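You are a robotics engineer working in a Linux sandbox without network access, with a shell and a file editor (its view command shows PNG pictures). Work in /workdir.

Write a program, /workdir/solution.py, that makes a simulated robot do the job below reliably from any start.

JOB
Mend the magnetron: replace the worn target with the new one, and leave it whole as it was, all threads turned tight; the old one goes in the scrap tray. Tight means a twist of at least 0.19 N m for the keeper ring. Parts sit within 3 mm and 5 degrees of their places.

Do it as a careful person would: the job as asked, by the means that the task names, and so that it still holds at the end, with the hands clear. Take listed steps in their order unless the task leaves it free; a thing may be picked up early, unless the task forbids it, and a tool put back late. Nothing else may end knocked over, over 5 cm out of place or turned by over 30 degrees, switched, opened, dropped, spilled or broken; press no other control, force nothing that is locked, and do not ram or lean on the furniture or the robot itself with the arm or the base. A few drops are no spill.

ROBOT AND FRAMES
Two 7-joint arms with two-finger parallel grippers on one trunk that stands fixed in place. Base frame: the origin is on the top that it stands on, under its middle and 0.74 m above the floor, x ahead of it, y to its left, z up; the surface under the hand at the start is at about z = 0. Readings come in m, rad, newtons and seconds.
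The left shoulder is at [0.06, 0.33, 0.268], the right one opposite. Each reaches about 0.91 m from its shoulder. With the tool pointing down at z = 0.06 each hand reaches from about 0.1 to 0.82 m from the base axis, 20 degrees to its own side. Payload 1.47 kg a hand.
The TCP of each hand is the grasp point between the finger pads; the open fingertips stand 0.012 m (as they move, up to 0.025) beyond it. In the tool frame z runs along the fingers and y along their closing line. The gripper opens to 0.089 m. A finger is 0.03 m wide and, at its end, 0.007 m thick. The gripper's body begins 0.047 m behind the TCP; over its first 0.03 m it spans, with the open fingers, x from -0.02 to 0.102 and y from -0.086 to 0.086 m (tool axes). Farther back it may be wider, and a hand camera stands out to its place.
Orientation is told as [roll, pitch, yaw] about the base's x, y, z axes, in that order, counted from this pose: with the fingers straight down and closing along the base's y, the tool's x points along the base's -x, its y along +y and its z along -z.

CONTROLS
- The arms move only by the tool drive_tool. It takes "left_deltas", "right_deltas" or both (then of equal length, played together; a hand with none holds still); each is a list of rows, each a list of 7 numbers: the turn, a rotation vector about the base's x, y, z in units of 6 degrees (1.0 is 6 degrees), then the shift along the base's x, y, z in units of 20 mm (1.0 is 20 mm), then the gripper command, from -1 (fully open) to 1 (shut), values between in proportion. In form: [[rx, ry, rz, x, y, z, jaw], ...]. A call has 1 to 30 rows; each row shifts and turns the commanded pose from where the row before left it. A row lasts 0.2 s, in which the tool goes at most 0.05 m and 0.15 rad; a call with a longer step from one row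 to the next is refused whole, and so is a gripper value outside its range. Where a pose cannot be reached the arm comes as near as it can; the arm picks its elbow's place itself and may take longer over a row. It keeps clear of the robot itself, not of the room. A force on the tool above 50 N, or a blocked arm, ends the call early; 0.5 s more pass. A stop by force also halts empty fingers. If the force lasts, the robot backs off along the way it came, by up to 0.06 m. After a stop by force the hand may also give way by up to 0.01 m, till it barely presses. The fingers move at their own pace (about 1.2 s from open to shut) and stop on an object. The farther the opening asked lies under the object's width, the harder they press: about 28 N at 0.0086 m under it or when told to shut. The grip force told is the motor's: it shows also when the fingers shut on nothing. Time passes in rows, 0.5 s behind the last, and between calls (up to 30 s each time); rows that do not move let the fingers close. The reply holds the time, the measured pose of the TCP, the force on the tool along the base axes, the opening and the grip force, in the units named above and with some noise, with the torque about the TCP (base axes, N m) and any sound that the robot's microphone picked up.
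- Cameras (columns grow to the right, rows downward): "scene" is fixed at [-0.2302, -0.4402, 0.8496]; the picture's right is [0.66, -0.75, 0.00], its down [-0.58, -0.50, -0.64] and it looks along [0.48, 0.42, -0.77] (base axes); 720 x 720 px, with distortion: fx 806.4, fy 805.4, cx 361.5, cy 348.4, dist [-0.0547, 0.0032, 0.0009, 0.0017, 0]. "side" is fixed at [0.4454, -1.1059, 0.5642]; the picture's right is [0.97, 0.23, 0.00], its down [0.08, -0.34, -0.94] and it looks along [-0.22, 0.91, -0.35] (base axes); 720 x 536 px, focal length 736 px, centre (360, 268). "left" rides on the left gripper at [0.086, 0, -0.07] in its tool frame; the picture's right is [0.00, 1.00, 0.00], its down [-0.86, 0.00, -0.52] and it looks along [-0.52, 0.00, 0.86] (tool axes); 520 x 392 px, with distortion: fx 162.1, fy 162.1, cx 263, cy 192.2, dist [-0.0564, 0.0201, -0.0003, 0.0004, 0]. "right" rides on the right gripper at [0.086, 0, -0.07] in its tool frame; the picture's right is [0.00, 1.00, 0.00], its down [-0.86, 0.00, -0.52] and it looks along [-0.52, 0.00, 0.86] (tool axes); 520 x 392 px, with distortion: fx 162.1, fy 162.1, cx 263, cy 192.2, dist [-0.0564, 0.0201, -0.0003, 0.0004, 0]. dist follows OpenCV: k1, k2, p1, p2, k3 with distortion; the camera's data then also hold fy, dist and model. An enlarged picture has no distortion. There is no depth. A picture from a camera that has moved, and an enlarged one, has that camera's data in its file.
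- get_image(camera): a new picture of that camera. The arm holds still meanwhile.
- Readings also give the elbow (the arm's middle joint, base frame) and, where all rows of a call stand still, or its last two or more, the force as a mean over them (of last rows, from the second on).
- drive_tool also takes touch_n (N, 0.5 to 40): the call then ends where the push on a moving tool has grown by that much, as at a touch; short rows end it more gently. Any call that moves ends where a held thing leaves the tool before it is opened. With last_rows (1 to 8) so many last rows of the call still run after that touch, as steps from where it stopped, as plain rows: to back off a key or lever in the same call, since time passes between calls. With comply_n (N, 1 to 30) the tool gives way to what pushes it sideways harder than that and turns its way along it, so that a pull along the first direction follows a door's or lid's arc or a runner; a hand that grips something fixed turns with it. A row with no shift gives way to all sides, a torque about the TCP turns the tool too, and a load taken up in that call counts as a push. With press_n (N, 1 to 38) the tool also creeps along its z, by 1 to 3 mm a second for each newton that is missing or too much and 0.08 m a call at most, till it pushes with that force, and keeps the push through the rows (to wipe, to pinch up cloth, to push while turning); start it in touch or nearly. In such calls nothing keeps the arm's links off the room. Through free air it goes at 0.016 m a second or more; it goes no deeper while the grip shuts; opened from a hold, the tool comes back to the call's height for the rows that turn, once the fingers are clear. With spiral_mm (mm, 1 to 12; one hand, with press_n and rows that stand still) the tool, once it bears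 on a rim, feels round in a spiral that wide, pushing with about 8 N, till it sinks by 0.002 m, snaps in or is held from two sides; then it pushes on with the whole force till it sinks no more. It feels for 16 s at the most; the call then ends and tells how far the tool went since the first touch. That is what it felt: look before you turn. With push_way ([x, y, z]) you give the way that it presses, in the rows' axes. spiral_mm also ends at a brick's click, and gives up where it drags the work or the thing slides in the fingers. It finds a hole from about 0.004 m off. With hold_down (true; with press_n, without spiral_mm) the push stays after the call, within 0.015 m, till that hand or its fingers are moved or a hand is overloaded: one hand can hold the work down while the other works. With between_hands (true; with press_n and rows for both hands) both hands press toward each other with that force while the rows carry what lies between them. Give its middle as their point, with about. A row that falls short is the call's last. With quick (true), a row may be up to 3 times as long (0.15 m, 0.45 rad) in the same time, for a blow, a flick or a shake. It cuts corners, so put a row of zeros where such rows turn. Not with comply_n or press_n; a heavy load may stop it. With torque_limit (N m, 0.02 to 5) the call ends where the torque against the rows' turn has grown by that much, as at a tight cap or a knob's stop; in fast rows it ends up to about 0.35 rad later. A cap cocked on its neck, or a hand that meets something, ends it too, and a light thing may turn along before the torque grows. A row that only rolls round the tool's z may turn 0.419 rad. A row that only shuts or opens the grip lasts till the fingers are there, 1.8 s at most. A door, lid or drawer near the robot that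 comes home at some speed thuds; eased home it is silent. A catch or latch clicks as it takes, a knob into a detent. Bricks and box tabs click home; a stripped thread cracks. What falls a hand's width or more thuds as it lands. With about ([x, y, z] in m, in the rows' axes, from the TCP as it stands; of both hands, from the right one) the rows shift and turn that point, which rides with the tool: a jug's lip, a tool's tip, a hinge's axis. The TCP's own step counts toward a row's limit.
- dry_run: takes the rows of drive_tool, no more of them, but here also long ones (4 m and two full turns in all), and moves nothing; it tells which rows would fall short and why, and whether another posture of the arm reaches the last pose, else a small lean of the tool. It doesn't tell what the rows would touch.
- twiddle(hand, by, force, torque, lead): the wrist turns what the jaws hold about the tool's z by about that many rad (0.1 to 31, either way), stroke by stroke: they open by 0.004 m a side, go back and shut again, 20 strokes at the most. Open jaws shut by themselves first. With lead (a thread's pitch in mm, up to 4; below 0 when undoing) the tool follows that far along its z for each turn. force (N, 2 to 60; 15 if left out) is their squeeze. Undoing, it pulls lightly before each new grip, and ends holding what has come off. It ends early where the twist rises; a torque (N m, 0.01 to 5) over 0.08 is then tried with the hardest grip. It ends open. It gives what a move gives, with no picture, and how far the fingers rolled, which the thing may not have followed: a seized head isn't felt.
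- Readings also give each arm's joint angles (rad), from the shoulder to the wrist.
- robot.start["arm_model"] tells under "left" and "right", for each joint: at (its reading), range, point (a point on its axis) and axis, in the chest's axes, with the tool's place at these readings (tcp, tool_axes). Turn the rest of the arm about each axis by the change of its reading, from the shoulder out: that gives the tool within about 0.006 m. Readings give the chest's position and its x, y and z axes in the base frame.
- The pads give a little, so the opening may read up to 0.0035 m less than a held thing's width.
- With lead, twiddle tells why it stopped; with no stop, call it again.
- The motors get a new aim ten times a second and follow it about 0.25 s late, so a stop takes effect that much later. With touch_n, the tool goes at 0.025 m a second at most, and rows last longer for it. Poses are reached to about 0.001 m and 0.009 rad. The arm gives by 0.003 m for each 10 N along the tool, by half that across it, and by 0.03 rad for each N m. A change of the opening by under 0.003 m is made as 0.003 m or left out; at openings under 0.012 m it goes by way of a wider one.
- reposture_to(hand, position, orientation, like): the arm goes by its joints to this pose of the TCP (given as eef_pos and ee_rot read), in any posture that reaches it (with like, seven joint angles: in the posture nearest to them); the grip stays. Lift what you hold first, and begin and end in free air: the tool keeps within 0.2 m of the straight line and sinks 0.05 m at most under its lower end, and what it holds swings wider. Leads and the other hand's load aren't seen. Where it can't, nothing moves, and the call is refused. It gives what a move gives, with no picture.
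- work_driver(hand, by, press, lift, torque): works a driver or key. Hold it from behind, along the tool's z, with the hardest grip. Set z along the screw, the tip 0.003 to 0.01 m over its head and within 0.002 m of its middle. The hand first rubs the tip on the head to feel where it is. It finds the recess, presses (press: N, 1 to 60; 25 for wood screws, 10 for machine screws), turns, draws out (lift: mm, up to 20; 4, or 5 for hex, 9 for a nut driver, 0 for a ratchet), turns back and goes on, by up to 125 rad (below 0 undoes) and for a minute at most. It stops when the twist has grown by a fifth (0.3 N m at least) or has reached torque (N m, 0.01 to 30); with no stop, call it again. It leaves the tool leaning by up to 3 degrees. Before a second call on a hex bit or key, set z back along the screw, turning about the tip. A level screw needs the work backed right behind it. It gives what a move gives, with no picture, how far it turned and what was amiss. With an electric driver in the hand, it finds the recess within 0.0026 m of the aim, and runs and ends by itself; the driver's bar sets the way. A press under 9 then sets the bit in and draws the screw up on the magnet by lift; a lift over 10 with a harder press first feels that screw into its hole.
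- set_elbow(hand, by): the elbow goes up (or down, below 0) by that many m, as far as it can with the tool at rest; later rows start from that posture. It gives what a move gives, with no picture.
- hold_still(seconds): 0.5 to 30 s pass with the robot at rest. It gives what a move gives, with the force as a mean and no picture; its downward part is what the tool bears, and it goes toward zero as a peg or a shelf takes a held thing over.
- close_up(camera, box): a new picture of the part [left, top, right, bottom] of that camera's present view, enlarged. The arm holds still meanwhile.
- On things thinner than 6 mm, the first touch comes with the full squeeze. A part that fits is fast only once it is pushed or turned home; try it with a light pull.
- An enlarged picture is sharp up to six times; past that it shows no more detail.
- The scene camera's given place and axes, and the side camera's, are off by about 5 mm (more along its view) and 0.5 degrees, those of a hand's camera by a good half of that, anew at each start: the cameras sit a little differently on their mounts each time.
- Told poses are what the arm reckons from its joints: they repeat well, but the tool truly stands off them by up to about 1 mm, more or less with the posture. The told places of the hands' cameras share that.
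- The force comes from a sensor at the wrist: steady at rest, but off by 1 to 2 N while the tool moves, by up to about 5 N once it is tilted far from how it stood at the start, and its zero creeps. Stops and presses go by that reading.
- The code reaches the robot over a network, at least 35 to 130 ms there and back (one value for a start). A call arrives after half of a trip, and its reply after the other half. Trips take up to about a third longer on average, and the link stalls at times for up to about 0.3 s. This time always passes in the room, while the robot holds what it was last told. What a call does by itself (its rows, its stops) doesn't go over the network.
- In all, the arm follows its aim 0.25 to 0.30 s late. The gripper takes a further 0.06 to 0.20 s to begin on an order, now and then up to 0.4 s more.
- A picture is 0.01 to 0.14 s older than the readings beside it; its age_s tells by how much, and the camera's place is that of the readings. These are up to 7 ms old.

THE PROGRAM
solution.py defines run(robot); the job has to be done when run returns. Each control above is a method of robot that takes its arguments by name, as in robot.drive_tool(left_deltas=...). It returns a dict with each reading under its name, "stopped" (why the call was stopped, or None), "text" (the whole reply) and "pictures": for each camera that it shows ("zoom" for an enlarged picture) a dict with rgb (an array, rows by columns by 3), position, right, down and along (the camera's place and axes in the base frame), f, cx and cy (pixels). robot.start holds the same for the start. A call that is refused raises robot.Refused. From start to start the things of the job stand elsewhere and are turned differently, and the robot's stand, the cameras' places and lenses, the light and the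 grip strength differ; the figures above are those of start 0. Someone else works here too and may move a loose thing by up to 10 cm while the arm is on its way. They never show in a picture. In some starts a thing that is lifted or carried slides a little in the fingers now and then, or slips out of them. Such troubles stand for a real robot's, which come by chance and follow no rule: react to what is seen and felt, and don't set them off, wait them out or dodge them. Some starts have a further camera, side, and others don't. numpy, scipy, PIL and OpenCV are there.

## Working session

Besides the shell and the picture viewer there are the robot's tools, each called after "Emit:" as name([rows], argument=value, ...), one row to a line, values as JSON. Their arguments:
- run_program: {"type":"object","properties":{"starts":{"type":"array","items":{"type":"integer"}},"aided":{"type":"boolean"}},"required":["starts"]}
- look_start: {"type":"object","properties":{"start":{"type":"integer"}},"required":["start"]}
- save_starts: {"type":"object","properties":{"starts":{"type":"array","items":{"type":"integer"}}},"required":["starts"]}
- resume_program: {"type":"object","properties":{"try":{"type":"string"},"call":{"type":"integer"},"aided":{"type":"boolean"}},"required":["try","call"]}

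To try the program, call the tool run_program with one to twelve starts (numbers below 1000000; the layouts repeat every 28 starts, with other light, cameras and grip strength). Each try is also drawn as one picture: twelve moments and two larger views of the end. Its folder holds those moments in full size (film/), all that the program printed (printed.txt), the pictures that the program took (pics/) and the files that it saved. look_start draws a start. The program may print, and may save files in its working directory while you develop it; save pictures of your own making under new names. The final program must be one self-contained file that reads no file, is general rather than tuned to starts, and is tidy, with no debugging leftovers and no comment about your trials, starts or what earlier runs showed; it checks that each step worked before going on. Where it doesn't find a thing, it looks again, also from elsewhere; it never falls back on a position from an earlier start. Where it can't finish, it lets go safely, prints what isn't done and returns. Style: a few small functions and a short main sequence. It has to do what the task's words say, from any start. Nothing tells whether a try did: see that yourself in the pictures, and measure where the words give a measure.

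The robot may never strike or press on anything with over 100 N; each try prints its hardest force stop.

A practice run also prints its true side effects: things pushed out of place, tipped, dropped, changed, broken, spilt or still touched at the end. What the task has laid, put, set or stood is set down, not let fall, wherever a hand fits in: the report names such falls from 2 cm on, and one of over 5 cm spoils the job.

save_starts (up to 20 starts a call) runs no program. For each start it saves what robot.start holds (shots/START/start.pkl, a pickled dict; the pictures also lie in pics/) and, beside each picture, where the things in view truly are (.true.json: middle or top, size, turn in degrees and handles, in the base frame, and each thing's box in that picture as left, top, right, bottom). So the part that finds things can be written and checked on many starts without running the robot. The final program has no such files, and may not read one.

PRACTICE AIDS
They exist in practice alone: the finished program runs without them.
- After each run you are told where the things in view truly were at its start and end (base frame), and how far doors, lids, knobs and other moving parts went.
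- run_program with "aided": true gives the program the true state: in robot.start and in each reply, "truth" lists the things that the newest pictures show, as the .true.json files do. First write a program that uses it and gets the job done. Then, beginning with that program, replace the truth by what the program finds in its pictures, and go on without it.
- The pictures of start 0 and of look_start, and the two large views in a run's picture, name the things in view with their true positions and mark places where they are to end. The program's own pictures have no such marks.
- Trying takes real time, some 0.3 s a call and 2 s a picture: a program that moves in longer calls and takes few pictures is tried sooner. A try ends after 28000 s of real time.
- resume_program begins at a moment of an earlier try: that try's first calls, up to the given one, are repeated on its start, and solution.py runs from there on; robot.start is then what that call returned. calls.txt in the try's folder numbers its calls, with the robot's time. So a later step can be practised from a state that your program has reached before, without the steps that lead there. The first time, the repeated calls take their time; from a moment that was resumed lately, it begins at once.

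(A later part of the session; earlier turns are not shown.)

View /workdir/my/t.png

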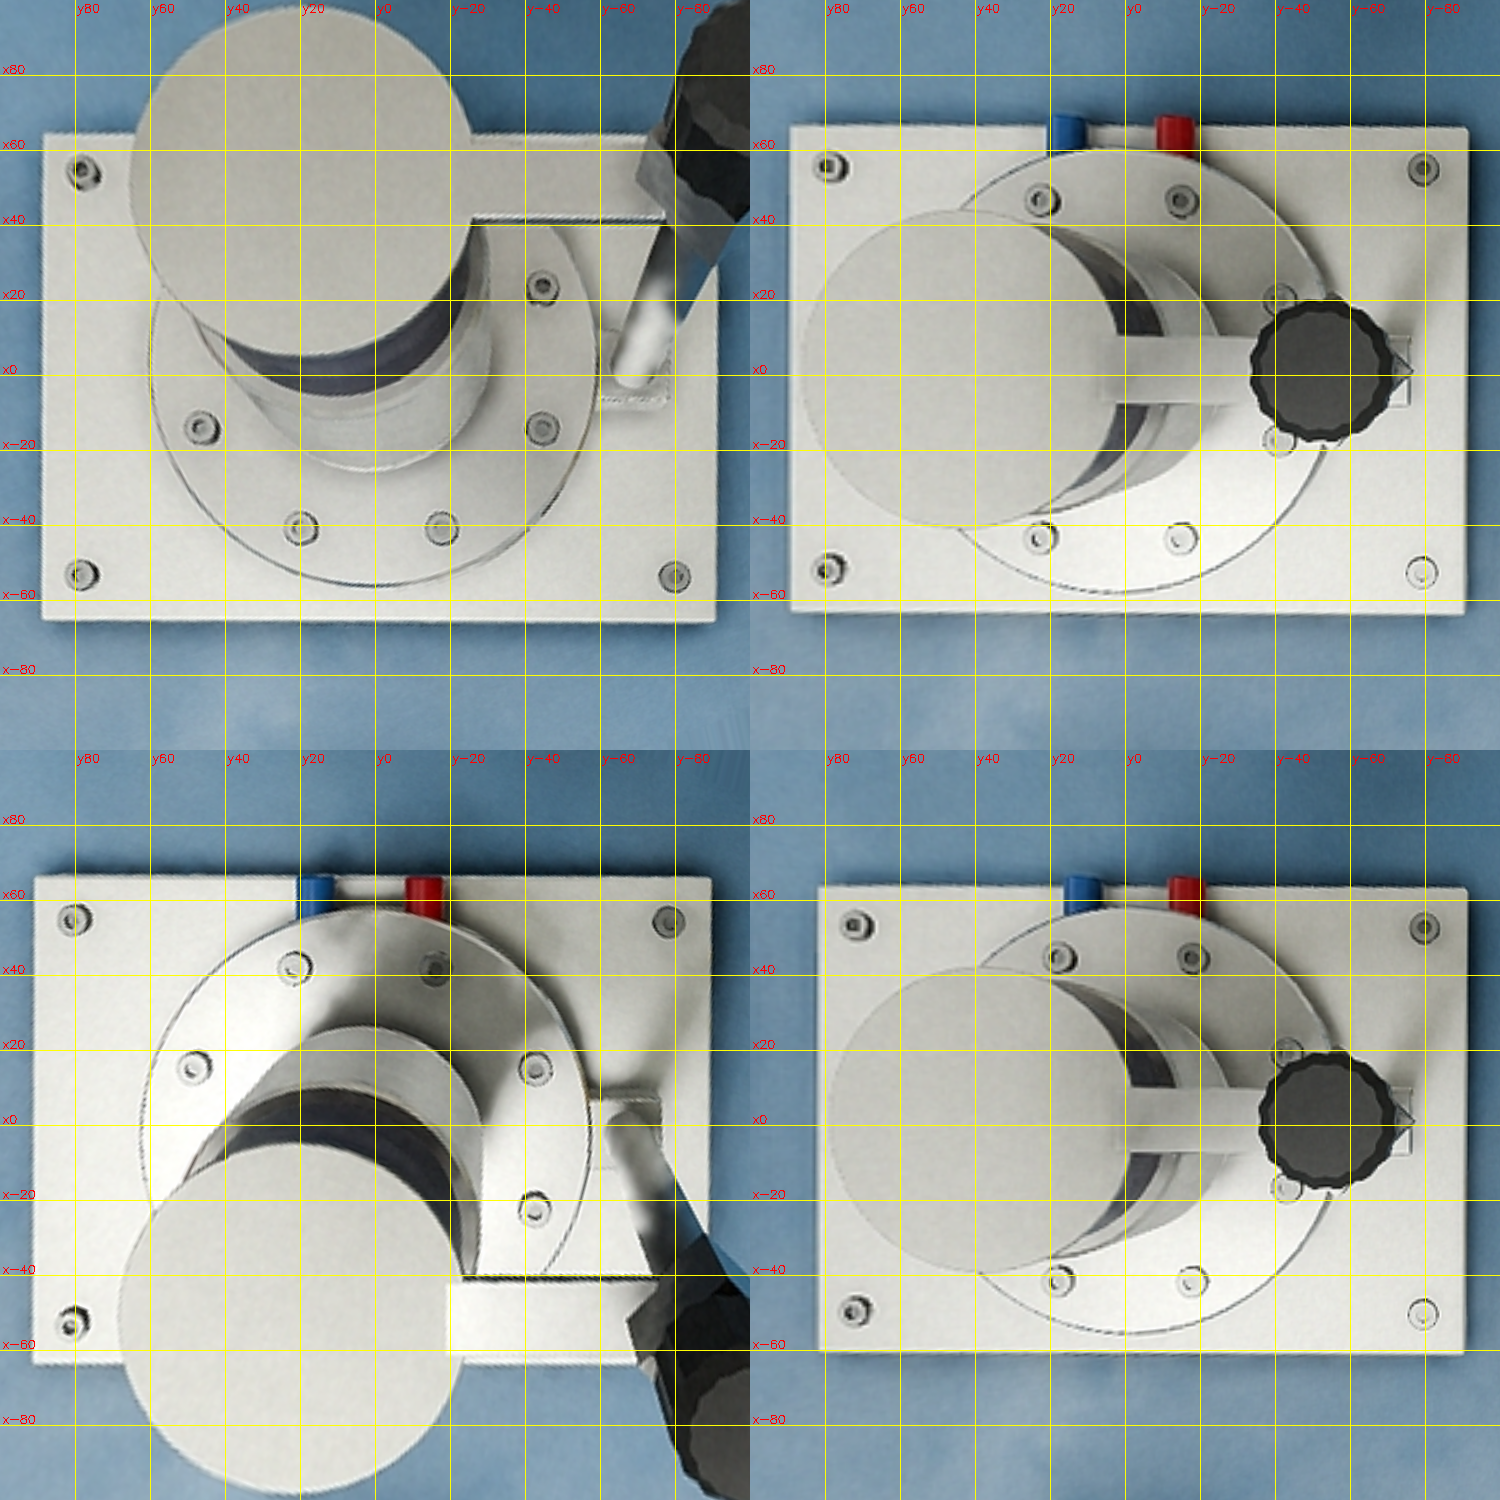

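```bash
cd /workdir && cat src/a_head.py src/b_hand.py
```

```text
"""Replace the worn target of a magnetron.

The hand cameras find the things; every grasp and every fit is preceded by a
close look and followed by a check.  Lengths are in m, angles in rad.
"""
from dataclasses import dataclass, field

import cv2
import numpy as np
from scipy import ndimage
from scipy.optimize import least_squares
from scipy.spatial.transform import Rotation

TAU = 2 * np.pi
UP = np.array([0.0, 0.0, 1.0])
POINTING_DOWN = np.diag([-1.0, 1.0, -1.0])
FULL_OPENING = 0.089
TRAVEL_HEIGHT = 0.175


class Failure(Exception):
    """The job cannot be finished."""


class Retry(Exception):
    """A step went wrong in a way that a new attempt can mend."""


def unit(v):
    return v / np.linalg.norm(v, axis=-1, keepdims=True)


def wrap(angle):
    return (angle + np.pi) % TAU - np.pi


def heading(angle):
    return np.stack([np.cos(angle), np.sin(angle), np.zeros_like(angle)], axis=-1)


def bearing(v):
    return np.arctan2(v[1], v[0])


def rotation(vector):
    return Rotation.from_rotvec(vector).as_matrix()


def at_height(point, z):
    return np.array([point[0], point[1], z])


def apart(a, b):
    """Horizontal distance."""
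    return np.linalg.norm(np.asarray(a)[..., :2] - np.asarray(b)[..., :2], axis=-1)


# --------------------------------------------------------------------- pictures

class View:
    """A picture and the camera that took it."""

    def __init__(self, picture, position, axes):
        self.rgb = np.asarray(picture["rgb"], dtype=np.float32)
        self.position, self.axes = position, axes
        self.focal = np.array([picture["f"], picture.get("fy", picture["f"])])
        self.centre = np.array([picture["cx"], picture["cy"]])
        self.dist = picture.get("dist")

    def project(self, points):
        local = (np.asarray(points) - self.position) @ self.axes
        xy = local[..., :2] / np.maximum(local[..., 2:], 1e-3)
        if self.dist is not None:
            r2 = np.minimum(np.sum(xy ** 2, axis=-1, keepdims=True), 9.0)
            xy = xy * (1 + self.dist[0] * r2 + self.dist[1] * r2 ** 2)
        return xy * self.focal + self.centre

    def inside(self, pixels, margin=1):
        height, width = self.rgb.shape[:2]
        return np.all((pixels >= margin) & (pixels <= np.array([width, height]) - 1 - margin), axis=-1)


def sample(image, pixels):
    """The image's values at pixels (..., 2), interpolated."""
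    flat = np.clip(pixels, -9, 9999).astype(np.float32).reshape(-1, 2)
    padded = np.resize(flat, (len(flat) // 512 + 1, 512, 2))
    values = cv2.remap(image, padded, None, cv2.INTER_LINEAR, borderMode=cv2.BORDER_REPLICATE)
    return values.reshape((-1,) + image.shape[2:])[:len(flat)].reshape(pixels.shape[:-1] + image.shape[2:])


# ------------------------------------------------------------------------ hands

def tip_length(opening):
    """How far the fingertips stand beyond the TCP; the fingers swing on 55 mm links."""
    return np.sqrt(0.055 ** 2 - (opening / 2 - 0.009) ** 2) - 0.030


@dataclass
class Pose:
    """A tool pose. The yaw is not wrapped; the lean is a rotation vector in tool axes."""
    position: np.ndarray
    yaw: float
    lean: np.ndarray = field(default_factory=lambda: np.zeros(3))

    @property
    def axes(self):
        return rotation(UP * self.yaw) @ POINTING_DOWN @ rotation(self.lean)

    @staticmethod
    def of(position, axes, yaw_near):
        turn = axes @ POINTING_DOWN
        yaw = np.arctan2(turn[1, 0] - turn[0, 1], turn[0, 0] + turn[1, 1])
        level = Pose(position, yaw_near + wrap(yaw - yaw_near))
        return Pose(position, level.yaw, Rotation.from_matrix(level.axes.T @ axes).as_rotvec())

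    def shifted(self, shift, turn=0.0):
        return Pose(self.position + shift, self.yaw + turn, self.lean)

    def at(self, z):
        return Pose(at_height(self.position, z), self.yaw, self.lean)

    def toward(self, goal, share):
        return Pose(self.position + share * (goal.position - self.position),
                    self.yaw + share * (goal.yaw - self.yaw), self.lean + share * (goal.lean - self.lean))


class Hand:
    """One arm with its gripper and camera."""

    def __init__(self, robot, name):
        self.robot, self.name, self.reply = robot, name, robot.start
        self.side = 1 if name == "left" else -1
        self.shoulder = at_height(robot.start["arm_model"][name]["point"][0], 0.0)
        self.opening, self.loaded, self.sounds = FULL_OPENING, False, ""
        self.aim = self.pose
        self.lens = robot.start["pictures"][name]
        position, axes = self.told_camera(self.lens)
        self.mount = self.pose.axes.T @ (position - self.position), self.pose.axes.T @ axes
        self.mount_error = np.zeros(6)

    def reading(self, key):
        return np.array(self.reply[f"{self.name}_{key}"], dtype=float)

    @property
    def position(self):
        return self.reading("eef_pos")

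    @property
    def width(self):
        return float(self.reading("width"))

    @property
    def pose(self):
        axes = Rotation.from_euler("xyz", self.reading("ee_rot")).as_matrix() @ POINTING_DOWN
        roll = self.side * self.reading("joint angles")[6]
        return Pose.of(self.position, axes, bearing(self.position - self.shoulder) + np.pi + roll)

    def stance(self, position, yaw):
        """The pose at this place with the yaw counted so that the wrist need not pass its stop."""
        outward = bearing(position - self.shoulder)
        return Pose(np.array(position, dtype=float), outward + (yaw - outward) % TAU)

    # Moving

    def rows(self, poses):
        jaw = float(np.clip(1 - 2 * self.opening / FULL_OPENING, -1, 1))
        rows = []
        for a, b in zip([self.aim] + poses, poses):
            turn = Rotation.from_matrix(b.axes @ a.axes.T).as_rotvec() / np.radians(6)
            shift = (np.round(b.position, 4) - np.round(a.position, 4)) / 0.02
            rows.append([*map(float, turn), *map(float, shift), jaw])
        return {f"{self.name}_deltas": rows}

    def drive(self, poses, **options):
        """Run through the poses. Returns False if the move was stopped on the way."""
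        for first in range(0, len(poses), 30):
            chunk = poses[first:first + 30]
            self.reply = self.robot.drive_tool(**self.rows(chunk), **options)
            trace(self, options)
            self.sounds += self.reply["text"]
            stopped = self.reply["stopped"]
            if stopped or "press_n" in options or "out of reach" in self.reply["text"]:
                self.aim = self.pose if "press_n" not in options else self.aim.at(self.position[2])
                if self.loaded and "left the tool" in str(stopped):
                    raise Retry("the part left the fingers")
                return False
            self.aim = chunk[-1]
        return True

    def move(self, goal, speed=0.1, turn_speed=0.7, **options):
        """Go to the goal in a straight line."""
        return self.drive(line(self.aim, goal, speed / 5, turn_speed / 5), **options)

    def feel_down(self, z, speed=0.008, force=3.0):
        """Go down to z, or until the tool touches something. Returns True at a touch."""
        before = self.aim
        if self.move(before.at(z), speed, touch_n=force):
            return False
        self.aim = before.at(self.position[2])
        return True

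    def settle(self, goal, tolerance=0.0004):
        """Nudge the aim until the measured pose is at the goal; the joints move in small steps."""
        for _ in range(4):
            miss = goal.position - self.position
            if np.linalg.norm(miss[:2]) < tolerance and abs(miss[2]) < 2 * tolerance:
                break
            self.drive([self.aim.shifted(miss * (1.0 if np.linalg.norm(miss) > 0.001 else 0.6))] * 2)

    def route(self, goal, height):
        """Corners of the way to the goal: up, across around the shoulder, down."""
        height = max(height, goal.position[2])
        start, end = self.aim.at(max(height, self.aim.position[2])), goal.at(height)
        corners = [start]
        for share in np.linspace(0, 1, 7)[1:-1]:
            pose = start.toward(end, share)
            least = min(0.24, np.interp(share, [0, 1], [apart(p.position, self.shoulder) for p in (start, end)]))
            outward = at_height(pose.position, 0) - self.shoulder
            corners.append(pose.shifted(unit(outward) * max(0.0, least - np.linalg.norm(outward))))
        return corners + [end, goal]

    def reaches(self, poses):
        try:
            return "every row is in reach" in self.robot.dry_run(**self.rows(poses))["text"]
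        except self.robot.Refused:
            return False

    def travel(self, goal, height=TRAVEL_HEIGHT):
        corners = self.route(goal, height)
        poses = [p for a, b in zip([self.aim] + corners, corners) for p in line(a, b, 0.022, 0.14)]
        if not self.drive(poses) and np.linalg.norm(self.position - goal.position) > 0.004:
            raise Retry("the arm did not get there")

    def grip(self, opening):
        self.opening, self.loaded = min(opening, FULL_OPENING), False
        self.drive([self.aim] * 2)
        return self.width

    def force(self):
        self.reply = self.robot.hold_still(seconds=0.5)
        return self.reading("ft_force")

    def heard(self, sound):
        return sound in self.sounds

    # Looking

    @staticmethod
    def told_camera(picture):
        axes = np.array([picture["right"], picture["down"], picture["along"]], dtype=float).T
        return np.array(picture["position"], dtype=float), axes

    def view(self, picture):
        position, axes = self.told_camera(picture)
        return View(picture, position + axes @ self.mount_error[:3], axes @ rotation(self.mount_error[3:]))

    def look(self):
        reply = self.robot.get_image(camera=self.name)
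        note_truth(self, reply)
        return self.view(reply["pictures"][self.name])

    def look_closely(self, point, radius):
        """An enlarged picture of what lies within the radius of the point."""
        pose = self.pose
        whole = View(self.lens, pose.position + pose.axes @ self.mount[0], pose.axes @ self.mount[1])
        ball = np.asarray(point) + radius * unit(np.array(list(np.ndindex(3, 3, 3))) - 1.001)
        pixels = whole.project(ball)
        size = np.array(whole.rgb.shape[1::-1])
        box = size * np.clip(np.max(np.ptp(pixels, axis=0) / size), 1 / 6, 1)
        corner = np.clip((pixels.min(axis=0) + pixels.max(axis=0) - box) / 2, 0, size - box)
        reply = self.robot.close_up(camera=self.name, box=[int(v) for v in (*corner, *(corner + box))])
        note_truth(self, reply)
        return self.view(reply["pictures"]["zoom"])


def line(start, goal, step, turn_step):
    """Evenly spaced poses from start (left out) to goal."""
    turn = abs(goal.yaw - start.yaw) + np.linalg.norm(goal.lean - start.lean)
    count = int(np.ceil(max(np.linalg.norm(goal.position - start.position) / step, turn / turn_step) - 1e-6))
    return [start.toward(goal, (k + 1) / count) for k in range(count)]
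```

```bash
cd /workdir && cat src/c_bench.py src/d_truth.py src/e_aided.py; cat dv.py; cat show.py; cat lay.py; ls; ls runs
```

```text
# -------------------------------------------------------------------- the bench

CELL = 0.005
GRID = np.stack(np.meshgrid(np.arange(-0.05, 0.70, CELL), np.arange(-0.80, 0.80, CELL), [0.0],
                            indexing="ij"), axis=-1)[:, :, 0]


def on_grid(layer, points):
    """The values of a map of the bench under the points."""
    index = (np.asarray(points)[..., :2] - GRID[0, 0, :2]) / CELL
    return sample(layer.astype(np.float32), index[..., ::-1])


def tints(view):
    """Log colour ratios (red to green, blue to green) and log brightness."""
    logs = np.log(cv2.GaussianBlur(view.rgb, (0, 0), 0.8) + 8)
    return np.stack([logs[..., 0] - logs[..., 1], logs[..., 2] - logs[..., 1], logs[..., 1]], axis=-1)


def bare_top(view):
    """Where a whole picture shows the blue top; the white gripper body tells the colour cast."""
    tint = tints(view)
    tint[..., :2] -= np.median(tint[-40:, 180:340, :2], axis=(0, 1))
    blue = tint[..., 1] - tint[..., 0]
    if np.mean(blue > 0.2) < 0.02:
        return np.zeros(blue.shape, bool)
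    usual = np.median(tint[blue > 0.2], axis=0)
    hue = np.arctan2(tint[..., 1], -tint[..., 0]) - np.arctan2(usual[1], -usual[0])
    bright = tint[..., 2] - usual[2]
    return (blue > 0.3 * (usual[1] - usual[0])) & (abs(hue) < 0.4) & (bright > -0.7)


def free_cells(views):
    free = np.zeros(GRID.shape[:2], bool)
    for view in views:
        pixels = view.project(GRID)
        near = apart(GRID, view.position) < 1.6 * view.position[2]
        free |= near & view.inside(pixels) & (sample(bare_top(view).astype(np.float32), pixels) > 0.9)
    return ndimage.binary_closing(ndimage.binary_opening(free))


def signed_distance(blocked):
    return CELL * (ndimage.distance_transform_edt(~blocked) - ndimage.distance_transform_edt(blocked))


def hand_outline(opening):
    """Points on the underside of fingers, links, body and camera: tool x, y and height over the TCP."""
    tip, half = tip_length(opening), opening / 2
    points = [(x, s * (half + out), height - tip) for s in (-1, 1)
              for wide, out, height in ((0.015, 0.002, 0), (0.015, 0.008, 0), (0.018, 0.02, 0.036),
                                        (0.02, 0.031, 0.045), (0.02, 0.042, 0.053))
              for x in (-wide, 0, wide)]
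    points += [(x, y, 0.047) for x in (-0.02, 0.02) for y in np.linspace(-0.06, 0.06, 9)]
    points += [(x, y, 0.075) for x in (-0.04, 0.04) for y in np.linspace(-0.05, 0.05, 7)]
    points += [(x, y, 0.047) for x in np.linspace(0.035, 0.102, 6) for y in (-0.024, 0, 0.024)]
    return np.array(points)


def clearance(pose, opening, pillars):
    """The least gap between the hand and upright cylinders (x, y, radius, top)."""
    outline = hand_outline(opening)
    points = pose.position + (outline * (1, 1, -1)) @ pose.axes.T
    pillars = np.array(pillars)[:, None]
    gaps = np.maximum(apart(points, pillars) - pillars[..., 2], points[:, 2] - pillars[..., 3])
    return gaps.min(), points


# ---- development aids
TRUTH = {}
def trace(hand, options):
    r = hand.reply; h = hand.name
    extra = [l for l in r['text'].split('\n') if not l.startswith(('clock', 'left_', 'right_', 'chest', 'left joints', 'right joints', 'stops so far'))]
    print(f"   {r['clock']} {h[0]} p={r[h+'_eef_pos']} r={r[h+'_ee_rot']} F={r[h+'_ft_force']} T={r[h+'_torque']} w={r[h+'_width']} g={r[h+'_finger_force']}", *[f'{k}={v}' for k, v in options.items()], ' | '.join(extra)[:150])
def note_truth(hand, reply):
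    for t in reply.get('truth') or []:
        TRUTH[t['name']] = t
    TRUTH['seen'] = [t['name'] for t in reply.get('truth') or []]
    import pickle, os
    n = TRUTH['n'] = TRUTH.get('n', 0) + 1
    pic = list(reply['pictures'].values())[0]
    os.makedirs('data', exist_ok=True)
    pickle.dump(dict(picture=pic, truth=reply.get('truth'), hand=hand.name, position=hand.position, axes=hand.pose.axes, width=hand.width, tag=TRUTH.get('tag'), mount_error=hand.mount_error), open(f'data/{n:03d}.pkl', 'wb'))
def tag(*words):
    TRUTH['tag'] = ' '.join(map(str, words)); print('==', TRUTH['tag'], f"(pic {TRUTH.get('n', 0) + 1})")
@dataclass(eq=False)
class Part:
    name: str
    width: float
    height: float
    seat: float
    bite: float
    depth: float
    place: np.ndarray = None
    turn: float = 0.0
    yaw: float = None
    fitted: bool = True
    tilt: float = 0.0

def true_pose(part):
    t = TRUTH[part.name]; c = np.array(t['centre']); yaw = np.radians(t['yaw'])
    if part.name == 'shutter': c = c + 0.0405 * heading(yaw)
    return at_height(c, c[2] - part.height / 2), yaw + np.pi, t['tilt']

class Job:
    def __init__(self, robot):
        self.hands = [Hand(robot, 'left'), Hand(robot, 'right')]
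        self.hand = self.hands[0]
        self.shutter = Part('shutter', 0.022, 0.030, 0.101, 0.018, 0.012)
        self.chimney = Part('chimney', 0.052, 0.024, 0.075, 0.007, 0.008)
        self.shield = Part('ground shield', 0.059, 0.050, 0.032, 0.026, 0.040)
        self.ring = Part('keeper ring', 0.051, 0.015, 0.055, 0.003, 0.012)
        self.worn = Part('worn target', 0.038, 0.006, 0.060, 0.0025, 0.002)
        self.new = Part('new target', 0.038, 0.006, 0.060, 0.0015, 0.002, fitted=False)
        self.parts = [self.shutter, self.chimney, self.shield, self.ring, self.worn, self.new]

    def rest(self, hand):
        out = hand.side * 1.3
        goal = at_height(hand.shoulder + 0.32 * heading(out), 0.34)
        turn = out - bearing(hand.position - hand.shoulder)
        hand.travel(Pose(goal, hand.aim.yaw + turn), 0.34)

    def survey(self):
        self.rest(self.hands[1])
        hand = self.hand; views = []
        tag('survey')
        for y, yaw in ((0.17, 0), (0.17, np.pi), (-0.15, np.pi), (-0.15, 0)):
            hand.travel(hand.stance(np.array([0.28, y, 0.31]), yaw), 0.31)
            views.append(hand.look())
        self.centre = at_height(TRUTH['chimney']['centre'], 0); self.post_way = np.radians(TRUTH['chimney']['yaw'])
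        self.post = self.centre + 0.066 * heading(self.post_way)
        self.tray = at_height(TRUTH['scrap tray']['centre'], 0)
        for part in self.parts: part.place = at_height(self.centre, part.seat)
        self.shutter.place = at_height(self.post, 0.101); self.shutter.turn = self.post_way + np.pi
        self.new.place = true_pose(self.new)[0]; self.stand = at_height(self.new.place, 0)
        free = free_cells(views)
        known = (apart(GRID, self.centre) < 0.125) | (apart(GRID, self.tray) < 0.095) | (apart(GRID, self.stand) < 0.045)
        self.room = signed_distance(~free); self.clutter = signed_distance(~free & ~known)
        cv2.imwrite('free.png', free.astype(np.uint8) * 255)
        options = [hand.stance(self.centre, self.post_way + k * np.pi).yaw for k in (0, 1)]
        middle = bearing(self.centre - hand.shoulder) + np.pi
        self.work_yaw = min(options, key=lambda y: abs(y - middle))
        self.view_yaw = self.work_yaw + 0.5 * np.sign(middle - self.work_yaw)
        tag('calibrate')
        for turn, z in ((-1.2, 0.18), (0.0, 0.22), (1.2, 0.18)):
            hand.travel(Pose(at_height(self.centre, z), self.work_yaw + turn))
            hand.look_closely(at_height(self.centre, 0.01), 0.125)

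    def pillars(self, without):
        things = [(*self.post[:2], 0.009, 0.112), (*self.centre[:2], 0.06, 0.028), (0, 0, 0.062, 0.3)]
        things += [(*h.shoulder[:2], 0.07, 0.4) for h in self.hands]
        if apart(without.place, self.centre) > 0.01: things.append((*self.centre[:2], 0.028, 0.062))
        for p in self.parts:
            if p is not without and apart(p.place, without.place) > 0.01:
                things.append((*p.place[:2], p.width / 2, p.place[2] + p.height))
                if p is self.shutter: things.append((*(p.place + 0.066 * heading(p.turn))[:2], 0.028, p.place[2] + 0.003))
        return things

    def stance(self, part, place, wish, yaws=None):
        hand = self.hand; opening = part.width + 0.016
        position = at_height(place, place[2] + part.bite + tip_length(part.width))
        old, part.place = part.place, place; pillars = self.pillars(part); part.place = old
        rated = []
        for yaw in (wish + np.arange(24) * TAU / 24 if yaws is None else yaws):
            pose = hand.stance(position, yaw)
            gap, points = clearance(pose, opening, pillars)
            wrist = np.pi - abs(pose.yaw - bearing(position - hand.shoulder) - np.pi)
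            cost = (60 * max(0, 0.015 - gap) + 8 * max(0, 0.01 - on_grid(self.clutter, points).min())
                    + max(0, 0.7 - wrist) + 0.05 * abs(wrap(yaw - wish)))
            rated.append((cost, gap, pose))
        for cost, gap, pose in sorted(rated, key=lambda r: r[0])[:8]:
            if hand.reaches(hand.route(pose, TRAVEL_HEIGHT)):
                print('stance', part.name, np.round(pose.position, 3), round(pose.yaw, 2), round(cost, 2), round(gap, 3)); return pose
            print('unreachable', round(pose.yaw, 2), hand.robot.dry_run(**hand.rows(hand.route(pose, TRAVEL_HEIGHT)))['text'][:300])
        raise Failure('no reach')

    def parking(self, part):
        hand = self.hand
        reach = apart(GRID, hand.shoulder); short = lambda need, have: np.maximum(0, need - have)
        big = 0.025 if part is self.shutter else 0
        cost = apart(GRID, self.centre) + 20 * short(0.05 + big, self.room) + 5 * short(0.11, self.clutter)
        cost += 10 * (short(0.27, reach) + short(reach, 0.6))
        cost += 10 * (short(0.13 + big, apart(GRID, self.post)) + short(0.13, apart(GRID, self.centre)))
        for other in self.parts:
            if other is not part and not other.fitted:
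                middle = other.place + (0.03 * heading(other.turn) if other is self.shutter else 0)
                cost += 10 * short(0.11 + big + (0.025 if other is self.shutter else 0), apart(GRID, middle))
        for share in (0.6, 0.8):
            cost += 3 * short(0.08, on_grid(self.clutter, self.centre + share * (GRID - self.centre)))
        spot = GRID.reshape(-1, 3)[np.argmin(cost)]
        print('parking', part.name, spot, cost.min())
        return spot.copy()

    def see(self, part, what, point=None):
        tag(what, part.name)
        middle = (part.place if point is None else point) + UP * part.height / 2
        if part is self.shutter: self.hand.look_closely(middle + 0.035 * heading(part.turn), 0.07)
        else: self.hand.look_closely(middle, 0.045)
        place, turn, tilt = true_pose(part)
        print('truth', part.name, np.round(place, 4), round(np.degrees(turn)), 'tilt', tilt, 'off', np.round(1000 * (place - (middle - UP * part.height / 2)), 1), part.name in TRUTH['seen'])
        return place, turn, tilt

    def grasp(self, part, wish=None):
        hand = self.hand
        for attempt in range(4):
            if part is self.shutter: yaws = [part.turn + self.shutter_grip]
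            else: yaws = None
            wish_ = wish if wish is not None else self.view_yaw if part.fitted or part.yaw is None else part.yaw
            pose = self.stance(part, part.place, wish_, yaws)
            hand.opening = part.width + 0.016
            hover = max(part.place[2] + part.height + 0.02, 0.06) + tip_length(hand.opening)
            hand.travel(pose.at(hover))
            place, turn, tilt = self.see(part, 'before grasp')
            if part.name not in TRUTH['seen']:
                hand.move(hand.aim.at(0.25)); tag('search'); hand.look(); place, turn, tilt = true_pose(part)
            moved = apart(place, part.place) > 0.006
            part.place, part.turn = place, turn
            if tilt > 15: raise Failure(f'{part.name} lies tilted')
            if moved: print('MOVED'); part.fitted = False; continue
            pose = Pose(at_height(place, place[2] + part.bite + tip_length(part.width)), pose.yaw)
            hand.move(pose.at(hover))
            if hand.feel_down(pose.position[2], 0.025, 5): print('TOUCHED'); continue
            hand.settle(pose)
            width = hand.grip(0)
            if abs(width - part.width) < 0.003:
                self.hold = part.place - hand.position; self.hold_pose = hand.pose; self.hold_turn = part.turn - hand.pose.yaw
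                return
            print('WRONG WIDTH'); hand.grip(part.width + 0.016)
        raise Failure(f'could not grasp the {part.name}')

    def held(self, part, what):
        hand = self.hand; now = hand.pose
        expected = now.position + now.axes @ self.hold_pose.axes.T @ self.hold
        part.turn = now.yaw + self.hold_turn
        place, turn, tilt = self.see(part, what, expected)
        if np.linalg.norm(place - expected) > 0.025:
            raise Retry('not in hand')
        if np.linalg.norm(place - expected) > 0.0018 or tilt > 1.5: print('SLID')
        self.hold, self.hold_pose, self.hold_turn = place - now.position, now, turn - now.yaw
        return place, turn

    def lift(self, part):
        hand = self.hand
        self.held(part, 'gripped'); hand.loaded = True; hand.sounds = ''
        was_fitted, part.fitted = part.fitted, False
        if was_fitted and part in (self.shutter, self.shield):
            for _ in range(10):
                hand.move(hand.aim.shifted(0.003 * UP), 0.005)
                if hand.heard('pop'): break
        hand.move(hand.aim.shifted((part.depth + 0.008) * UP), 0.02)
        self.held(part, 'lifted')

    def carry_height(self, part):
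        return 0.127 + part.bite + tip_length(part.width)

    def set_down(self, part, spot, wish):
        hand = self.hand
        if part is self.shutter:
            pose = self.stance(part, spot, wish); spot = spot - 0.03 * heading(pose.yaw + self.hold_turn)
            pose = self.stance(part, spot, pose.yaw, [pose.yaw])
        else: pose = self.stance(part, spot, wish)
        hand.travel(pose.shifted(0.06 * UP), self.carry_height(part))
        self.held(part, 'over spot')
        floor = spot[2] - self.hold[2]
        hand.move(pose.at(floor + 0.012), 0.06)
        hand.feel_down(floor - 0.006)
        part.place = at_height(hand.position + self.hold, spot[2]); part.yaw = pose.yaw
        hand.grip(part.width + 0.016)
        hand.move(hand.aim.shifted((part.height + 0.035) * UP))
        part.place, part.turn, _ = self.see(part, 'set down')

    def retrying(self, part, step):
        for attempt in range(4):
            try: return step()
            except Retry as e:
                print('RETRY', part.name, e)
                hand = self.hand
                tag('dropped', part.name); hand.look()
                hand.grip(part.width + 0.016); hand.move(hand.aim.at(0.25)); hand.look()
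                part.place, part.turn, tilt = true_pose(part); part.fitted = False
                print('now at', TRUTH[part.name], part.name in TRUTH['seen'])
        raise Failure('too many retries')

    def take_off(self, part):
        def step():
            self.grasp(part); self.lift(part)
            self.set_down(part, self.parking(part), self.hand.aim.yaw)
        self.retrying(part, step)

    def unscrew(self):
        hand, ring = self.hand, self.ring
        self.grasp(ring, self.work_yaw - 0.96)
        self.held(ring, 'gripped')
        for k in range(6):
            hand.move(hand.aim.shifted(0, 0.03), turn_speed=0.1)
        for stroke in range(18):
            hand.move(hand.aim.shifted(0.0003 * UP, 1.92 if stroke else 1.74), turn_speed=0.7 if stroke == 0 else 1.4)
            if stroke >= 7:
                down = hand.aim
                hand.move(down.shifted(0.003 * UP), 0.01)
                if hand.force()[2] > -2.8: break
                hand.move(down)
            hand.grip(ring.width + 0.011)
            hand.move(hand.aim.shifted(0, -1.92), turn_speed=2.0)
            hand.grip(0)
        else: raise Failure('ring stays on')
        print('STROKES', stroke + 1)
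        ring.fitted = False
        def step():
            if hand.opening > 0: self.grasp(ring)
            self.lift(ring); self.set_down(ring, self.parking(ring), self.view_yaw)
        self.retrying(ring, step)

    def scrap(self):
        def step():
            self.grasp(self.worn); self.lift(self.worn)
            self.tray = at_height(TRUTH['scrap tray']['centre'], 0)
            self.set_down(self.worn, at_height(self.tray, 0.004), self.view_yaw)
        self.retrying(self.worn, step)

    def offer(self, part, yaw):
        hand = self.hand
        self.grasp(part); self.lift(part)
        seat = at_height(self.post if part is self.shutter else self.centre, part.seat)
        if part is self.shutter: yaw = self.post_way + np.pi - self.hold_turn
        pose = hand.stance(seat + UP * (part.depth + 0.008 - self.hold[2]), yaw)
        hand.travel(pose, self.carry_height(part))
        for _ in range(2):
            place, turn = self.held(part, 'over seat')
            turn = wrap(self.post_way + np.pi - turn) if part is self.shutter else 0
            miss = at_height(seat - place, 0)
            if np.linalg.norm(miss) < 0.0015 and abs(turn) < 0.02: break
            hand.move(hand.aim.shifted(miss, turn), 0.02)
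        tag('seat', part.name); hand.look_closely(at_height(self.centre, 0.04), 0.085)
        hand.settle(Pose(hand.position + (miss if np.linalg.norm(miss) < 0.0015 else 0), hand.aim.yaw))
        bottom = seat[2] - self.hold[2]
        hand.feel_down(bottom - 0.004, 0.01, 4)
        print('short of seat', round(1000 * (hand.position[2] - bottom), 1), hand.force())
        return seat

    def fit(self, part):
        hand = self.hand
        def step():
            seat = self.offer(part, self.view_yaw)
            self.held(part, 'touched down')
            hand.grip(part.width + 0.016)
            part.place, part.fitted = seat, True
            top = part.seat + part.height
            hand.move(hand.aim.at(top + 0.02 + 0.025))
            if part in (self.shutter, self.shield):
                self.see(part, 'before push')
                if part is self.shield:
                    hand.move(Pose(at_height(seat, top - 0.004 + tip_length(0.045)), hand.aim.yaw), 0.05); hand.grip(0)
                else:
                    hand.grip(0); hand.feel_down(top + tip_length(0) - 0.002, 0.02)
                for k in range(12):
                    hand.move(hand.aim.shifted(-0.002 * UP), 0.005)
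                    if hand.heard('snap') or hand.reading('ft_force')[2] > 36: break
                hand.move(hand.aim.at(hand.position[2]), 0.02)
                hand.grip(part.width + 0.016)
                hand.move(hand.aim.at(top + 0.045), 0.05)
            self.see(part, 'fitted')
        self.retrying(part, step)

    def screw_on(self):
        hand, ring = self.hand, self.ring
        self.retrying(ring, lambda: self.offer(ring, self.work_yaw + 0.96))
        self.held(ring, 'touched down')
        hand.move(hand.aim.shifted(-0.0005 * UP))
        for stroke in range(16):
            start = hand.aim
            done = not hand.move(start.shifted(-0.0003 * UP, -1.92), turn_speed=1.0, torque_limit=0.3)
            if done:
                for k in range(12):
                    hand.move(hand.aim.shifted(0, -0.04), turn_speed=0.1); hand.force(); print('torque', hand.reading('torque'))
                    if hand.reading('torque')[2] < -0.33: break
            hand.grip(ring.width + 0.011)
            if done: break
            hand.move(hand.aim.shifted(0, 1.92), turn_speed=2.0)
            hand.grip(0)
        print('STROKES', stroke + 1)
        ring.place, ring.fitted = at_height(self.centre, ring.seat), True
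        hand.move(hand.aim.shifted(0.035 * UP)); hand.move(Pose(hand.aim.position, self.view_yaw))
        self.see(ring, 'fitted')

def run(robot):
    job = Job(robot)
    try:
        job.survey()
        hand = job.hand
        middle = bearing(job.post - hand.shoulder) + np.pi
        job.shutter_grip = min((-np.pi / 2, np.pi / 2), key=lambda g: abs(hand.stance(job.post, job.shutter.turn + g).yaw - middle))
        for part in (job.shutter, job.chimney, job.shield): job.take_off(part)
        job.unscrew(); job.scrap(); job.fit(job.new); job.screw_on()
        for part in (job.shield, job.chimney, job.shutter): job.fit(part)
        hand.move(hand.aim.at(0.25)); tag('end'); hand.look()
        print('DONE')
    except (Failure, Retry) as e:
        print('FAILED', e)
import glob,pickle,numpy as np,cv2
for _f in ('a_head','b_hand','c_bench'): exec(open(f'/workdir/src/{_f}.py').read())
def load(run,n):
    return pickle.load(open(glob.glob(f'/workdir/runs/{run}*')[0]+f'/data/{n:03d}.pkl','rb'))
def loadall(run):
    out=[]
    for f in sorted(glob.glob(glob.glob(f'/workdir/runs/{run}*')[0]+'/data/*.pkl')):
        d=pickle.load(open(f,'rb')); d['n']=int(f[-7:-4]); d['run']=run; out.append(d)
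    return out
def mkview(d,e=np.zeros(6)):
    p,a=Hand.told_camera(d['picture']); return View(d['picture'],p+a@e[:3],a@rotation(e[3:]))
def tru(d,name):
    for t in d['truth'] or []:
        if t['name']==name: return t
def ortho(v,c,half,res):
    g=np.arange(-half,half,res); P=np.stack(np.meshgrid(c[0]-g,c[1]-g,[c[2]],indexing='ij'),-1)[:,:,0]
    return sample(v.rgb,v.project(P)).astype(np.uint8)
def save(ims,nc,name='my/t.png'):
    ims=list(ims)
    while len(ims)%nc: ims.append(ims[0]*0)
    cv2.imwrite(name,np.vstack([np.hstack(ims[i:i+nc]) for i in range(0,len(ims),nc)])[...,::-1])
# python show.py run ncols height n1 n2 a-b ...
import sys,glob,pickle,numpy as np,cv2
run=glob.glob(f'runs/{sys.argv[1]}*')[0]; nc=int(sys.argv[2]); h=int(sys.argv[3]); ns=[]
for a in sys.argv[4:]:
    if '-' in a: x,y=map(int,a.split('-')); ns+=range(x,y+1)
    else: ns.append(int(a))
ims=[]
for n in ns:
    d=pickle.load(open(f'{run}/data/{n:03d}.pkl','rb')); im=np.array(d['picture']['rgb']).astype(np.uint8)
    im=cv2.resize(im,(int(520*h/392),h),interpolation=cv2.INTER_AREA if h<392 else cv2.INTER_CUBIC)
    cv2.putText(im,f"{n} {d['tag']}",(3,14),0,0.45,(255,255,0),1); ims.append(im)
while len(ims)%nc: ims.append(ims[0]*0)
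cv2.imwrite('my/t.png',np.vstack([np.hstack(ims[i:i+nc]) for i in range(0,len(ims),nc)])[...,::-1])
import json,glob,pickle,numpy as np
def layout(s):
    th={}
    for f in glob.glob(f'shots/{s}/pics/*.true.json'):
        for t in json.load(open(f))['things']: th[t['name']]=t
    return th
def xy(th,*names):
    for n in names:
        if n in th: return np.array(th[n].get('centre',th[n].get('top'))[:2])
    return np.array([np.nan]*2)
if __name__=='__main__':
  for s in range(28):
    th=layout(s); st=pickle.load(open(f'shots/{s}/start.pkl','rb'))
    C=xy(th,'chimney','ground shield'); T=xy(th,'scrap tray','head scrap'); S=xy(th,'target stand','new target')
    L=th['leaflet']
    d=lambda p:'L%.2f R%.2f'%(np.linalg.norm(p-[.06,.33]),np.linalg.norm(p-[.06,-.33]))
    print(s,'C',C,d(C),'T',T,d(T),'S',S,d(S),'leaf',L['centre'][:2],L['yaw'],'side' in st['pictures'])
dv.py
exp.py
ik.py
last.sh
lay.py
lib.py
mont.py
my
pics
rmap.py
runs
shots
show.py
solution.py
src
start0
summ.py
t_mask.py
tile.py
003_start19
004_start0
005_start0
006_start0
007_start0
008_start0
009_start0
010_start0
011_start0
012_start1
013_start16
013_start2
013_start5
013_start8
014_start0
014_start1
014_start2
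014_start3
014_start4
014_start5
015_start0
015_start1
015_start10
015_start2
015_start3
015_start8
```

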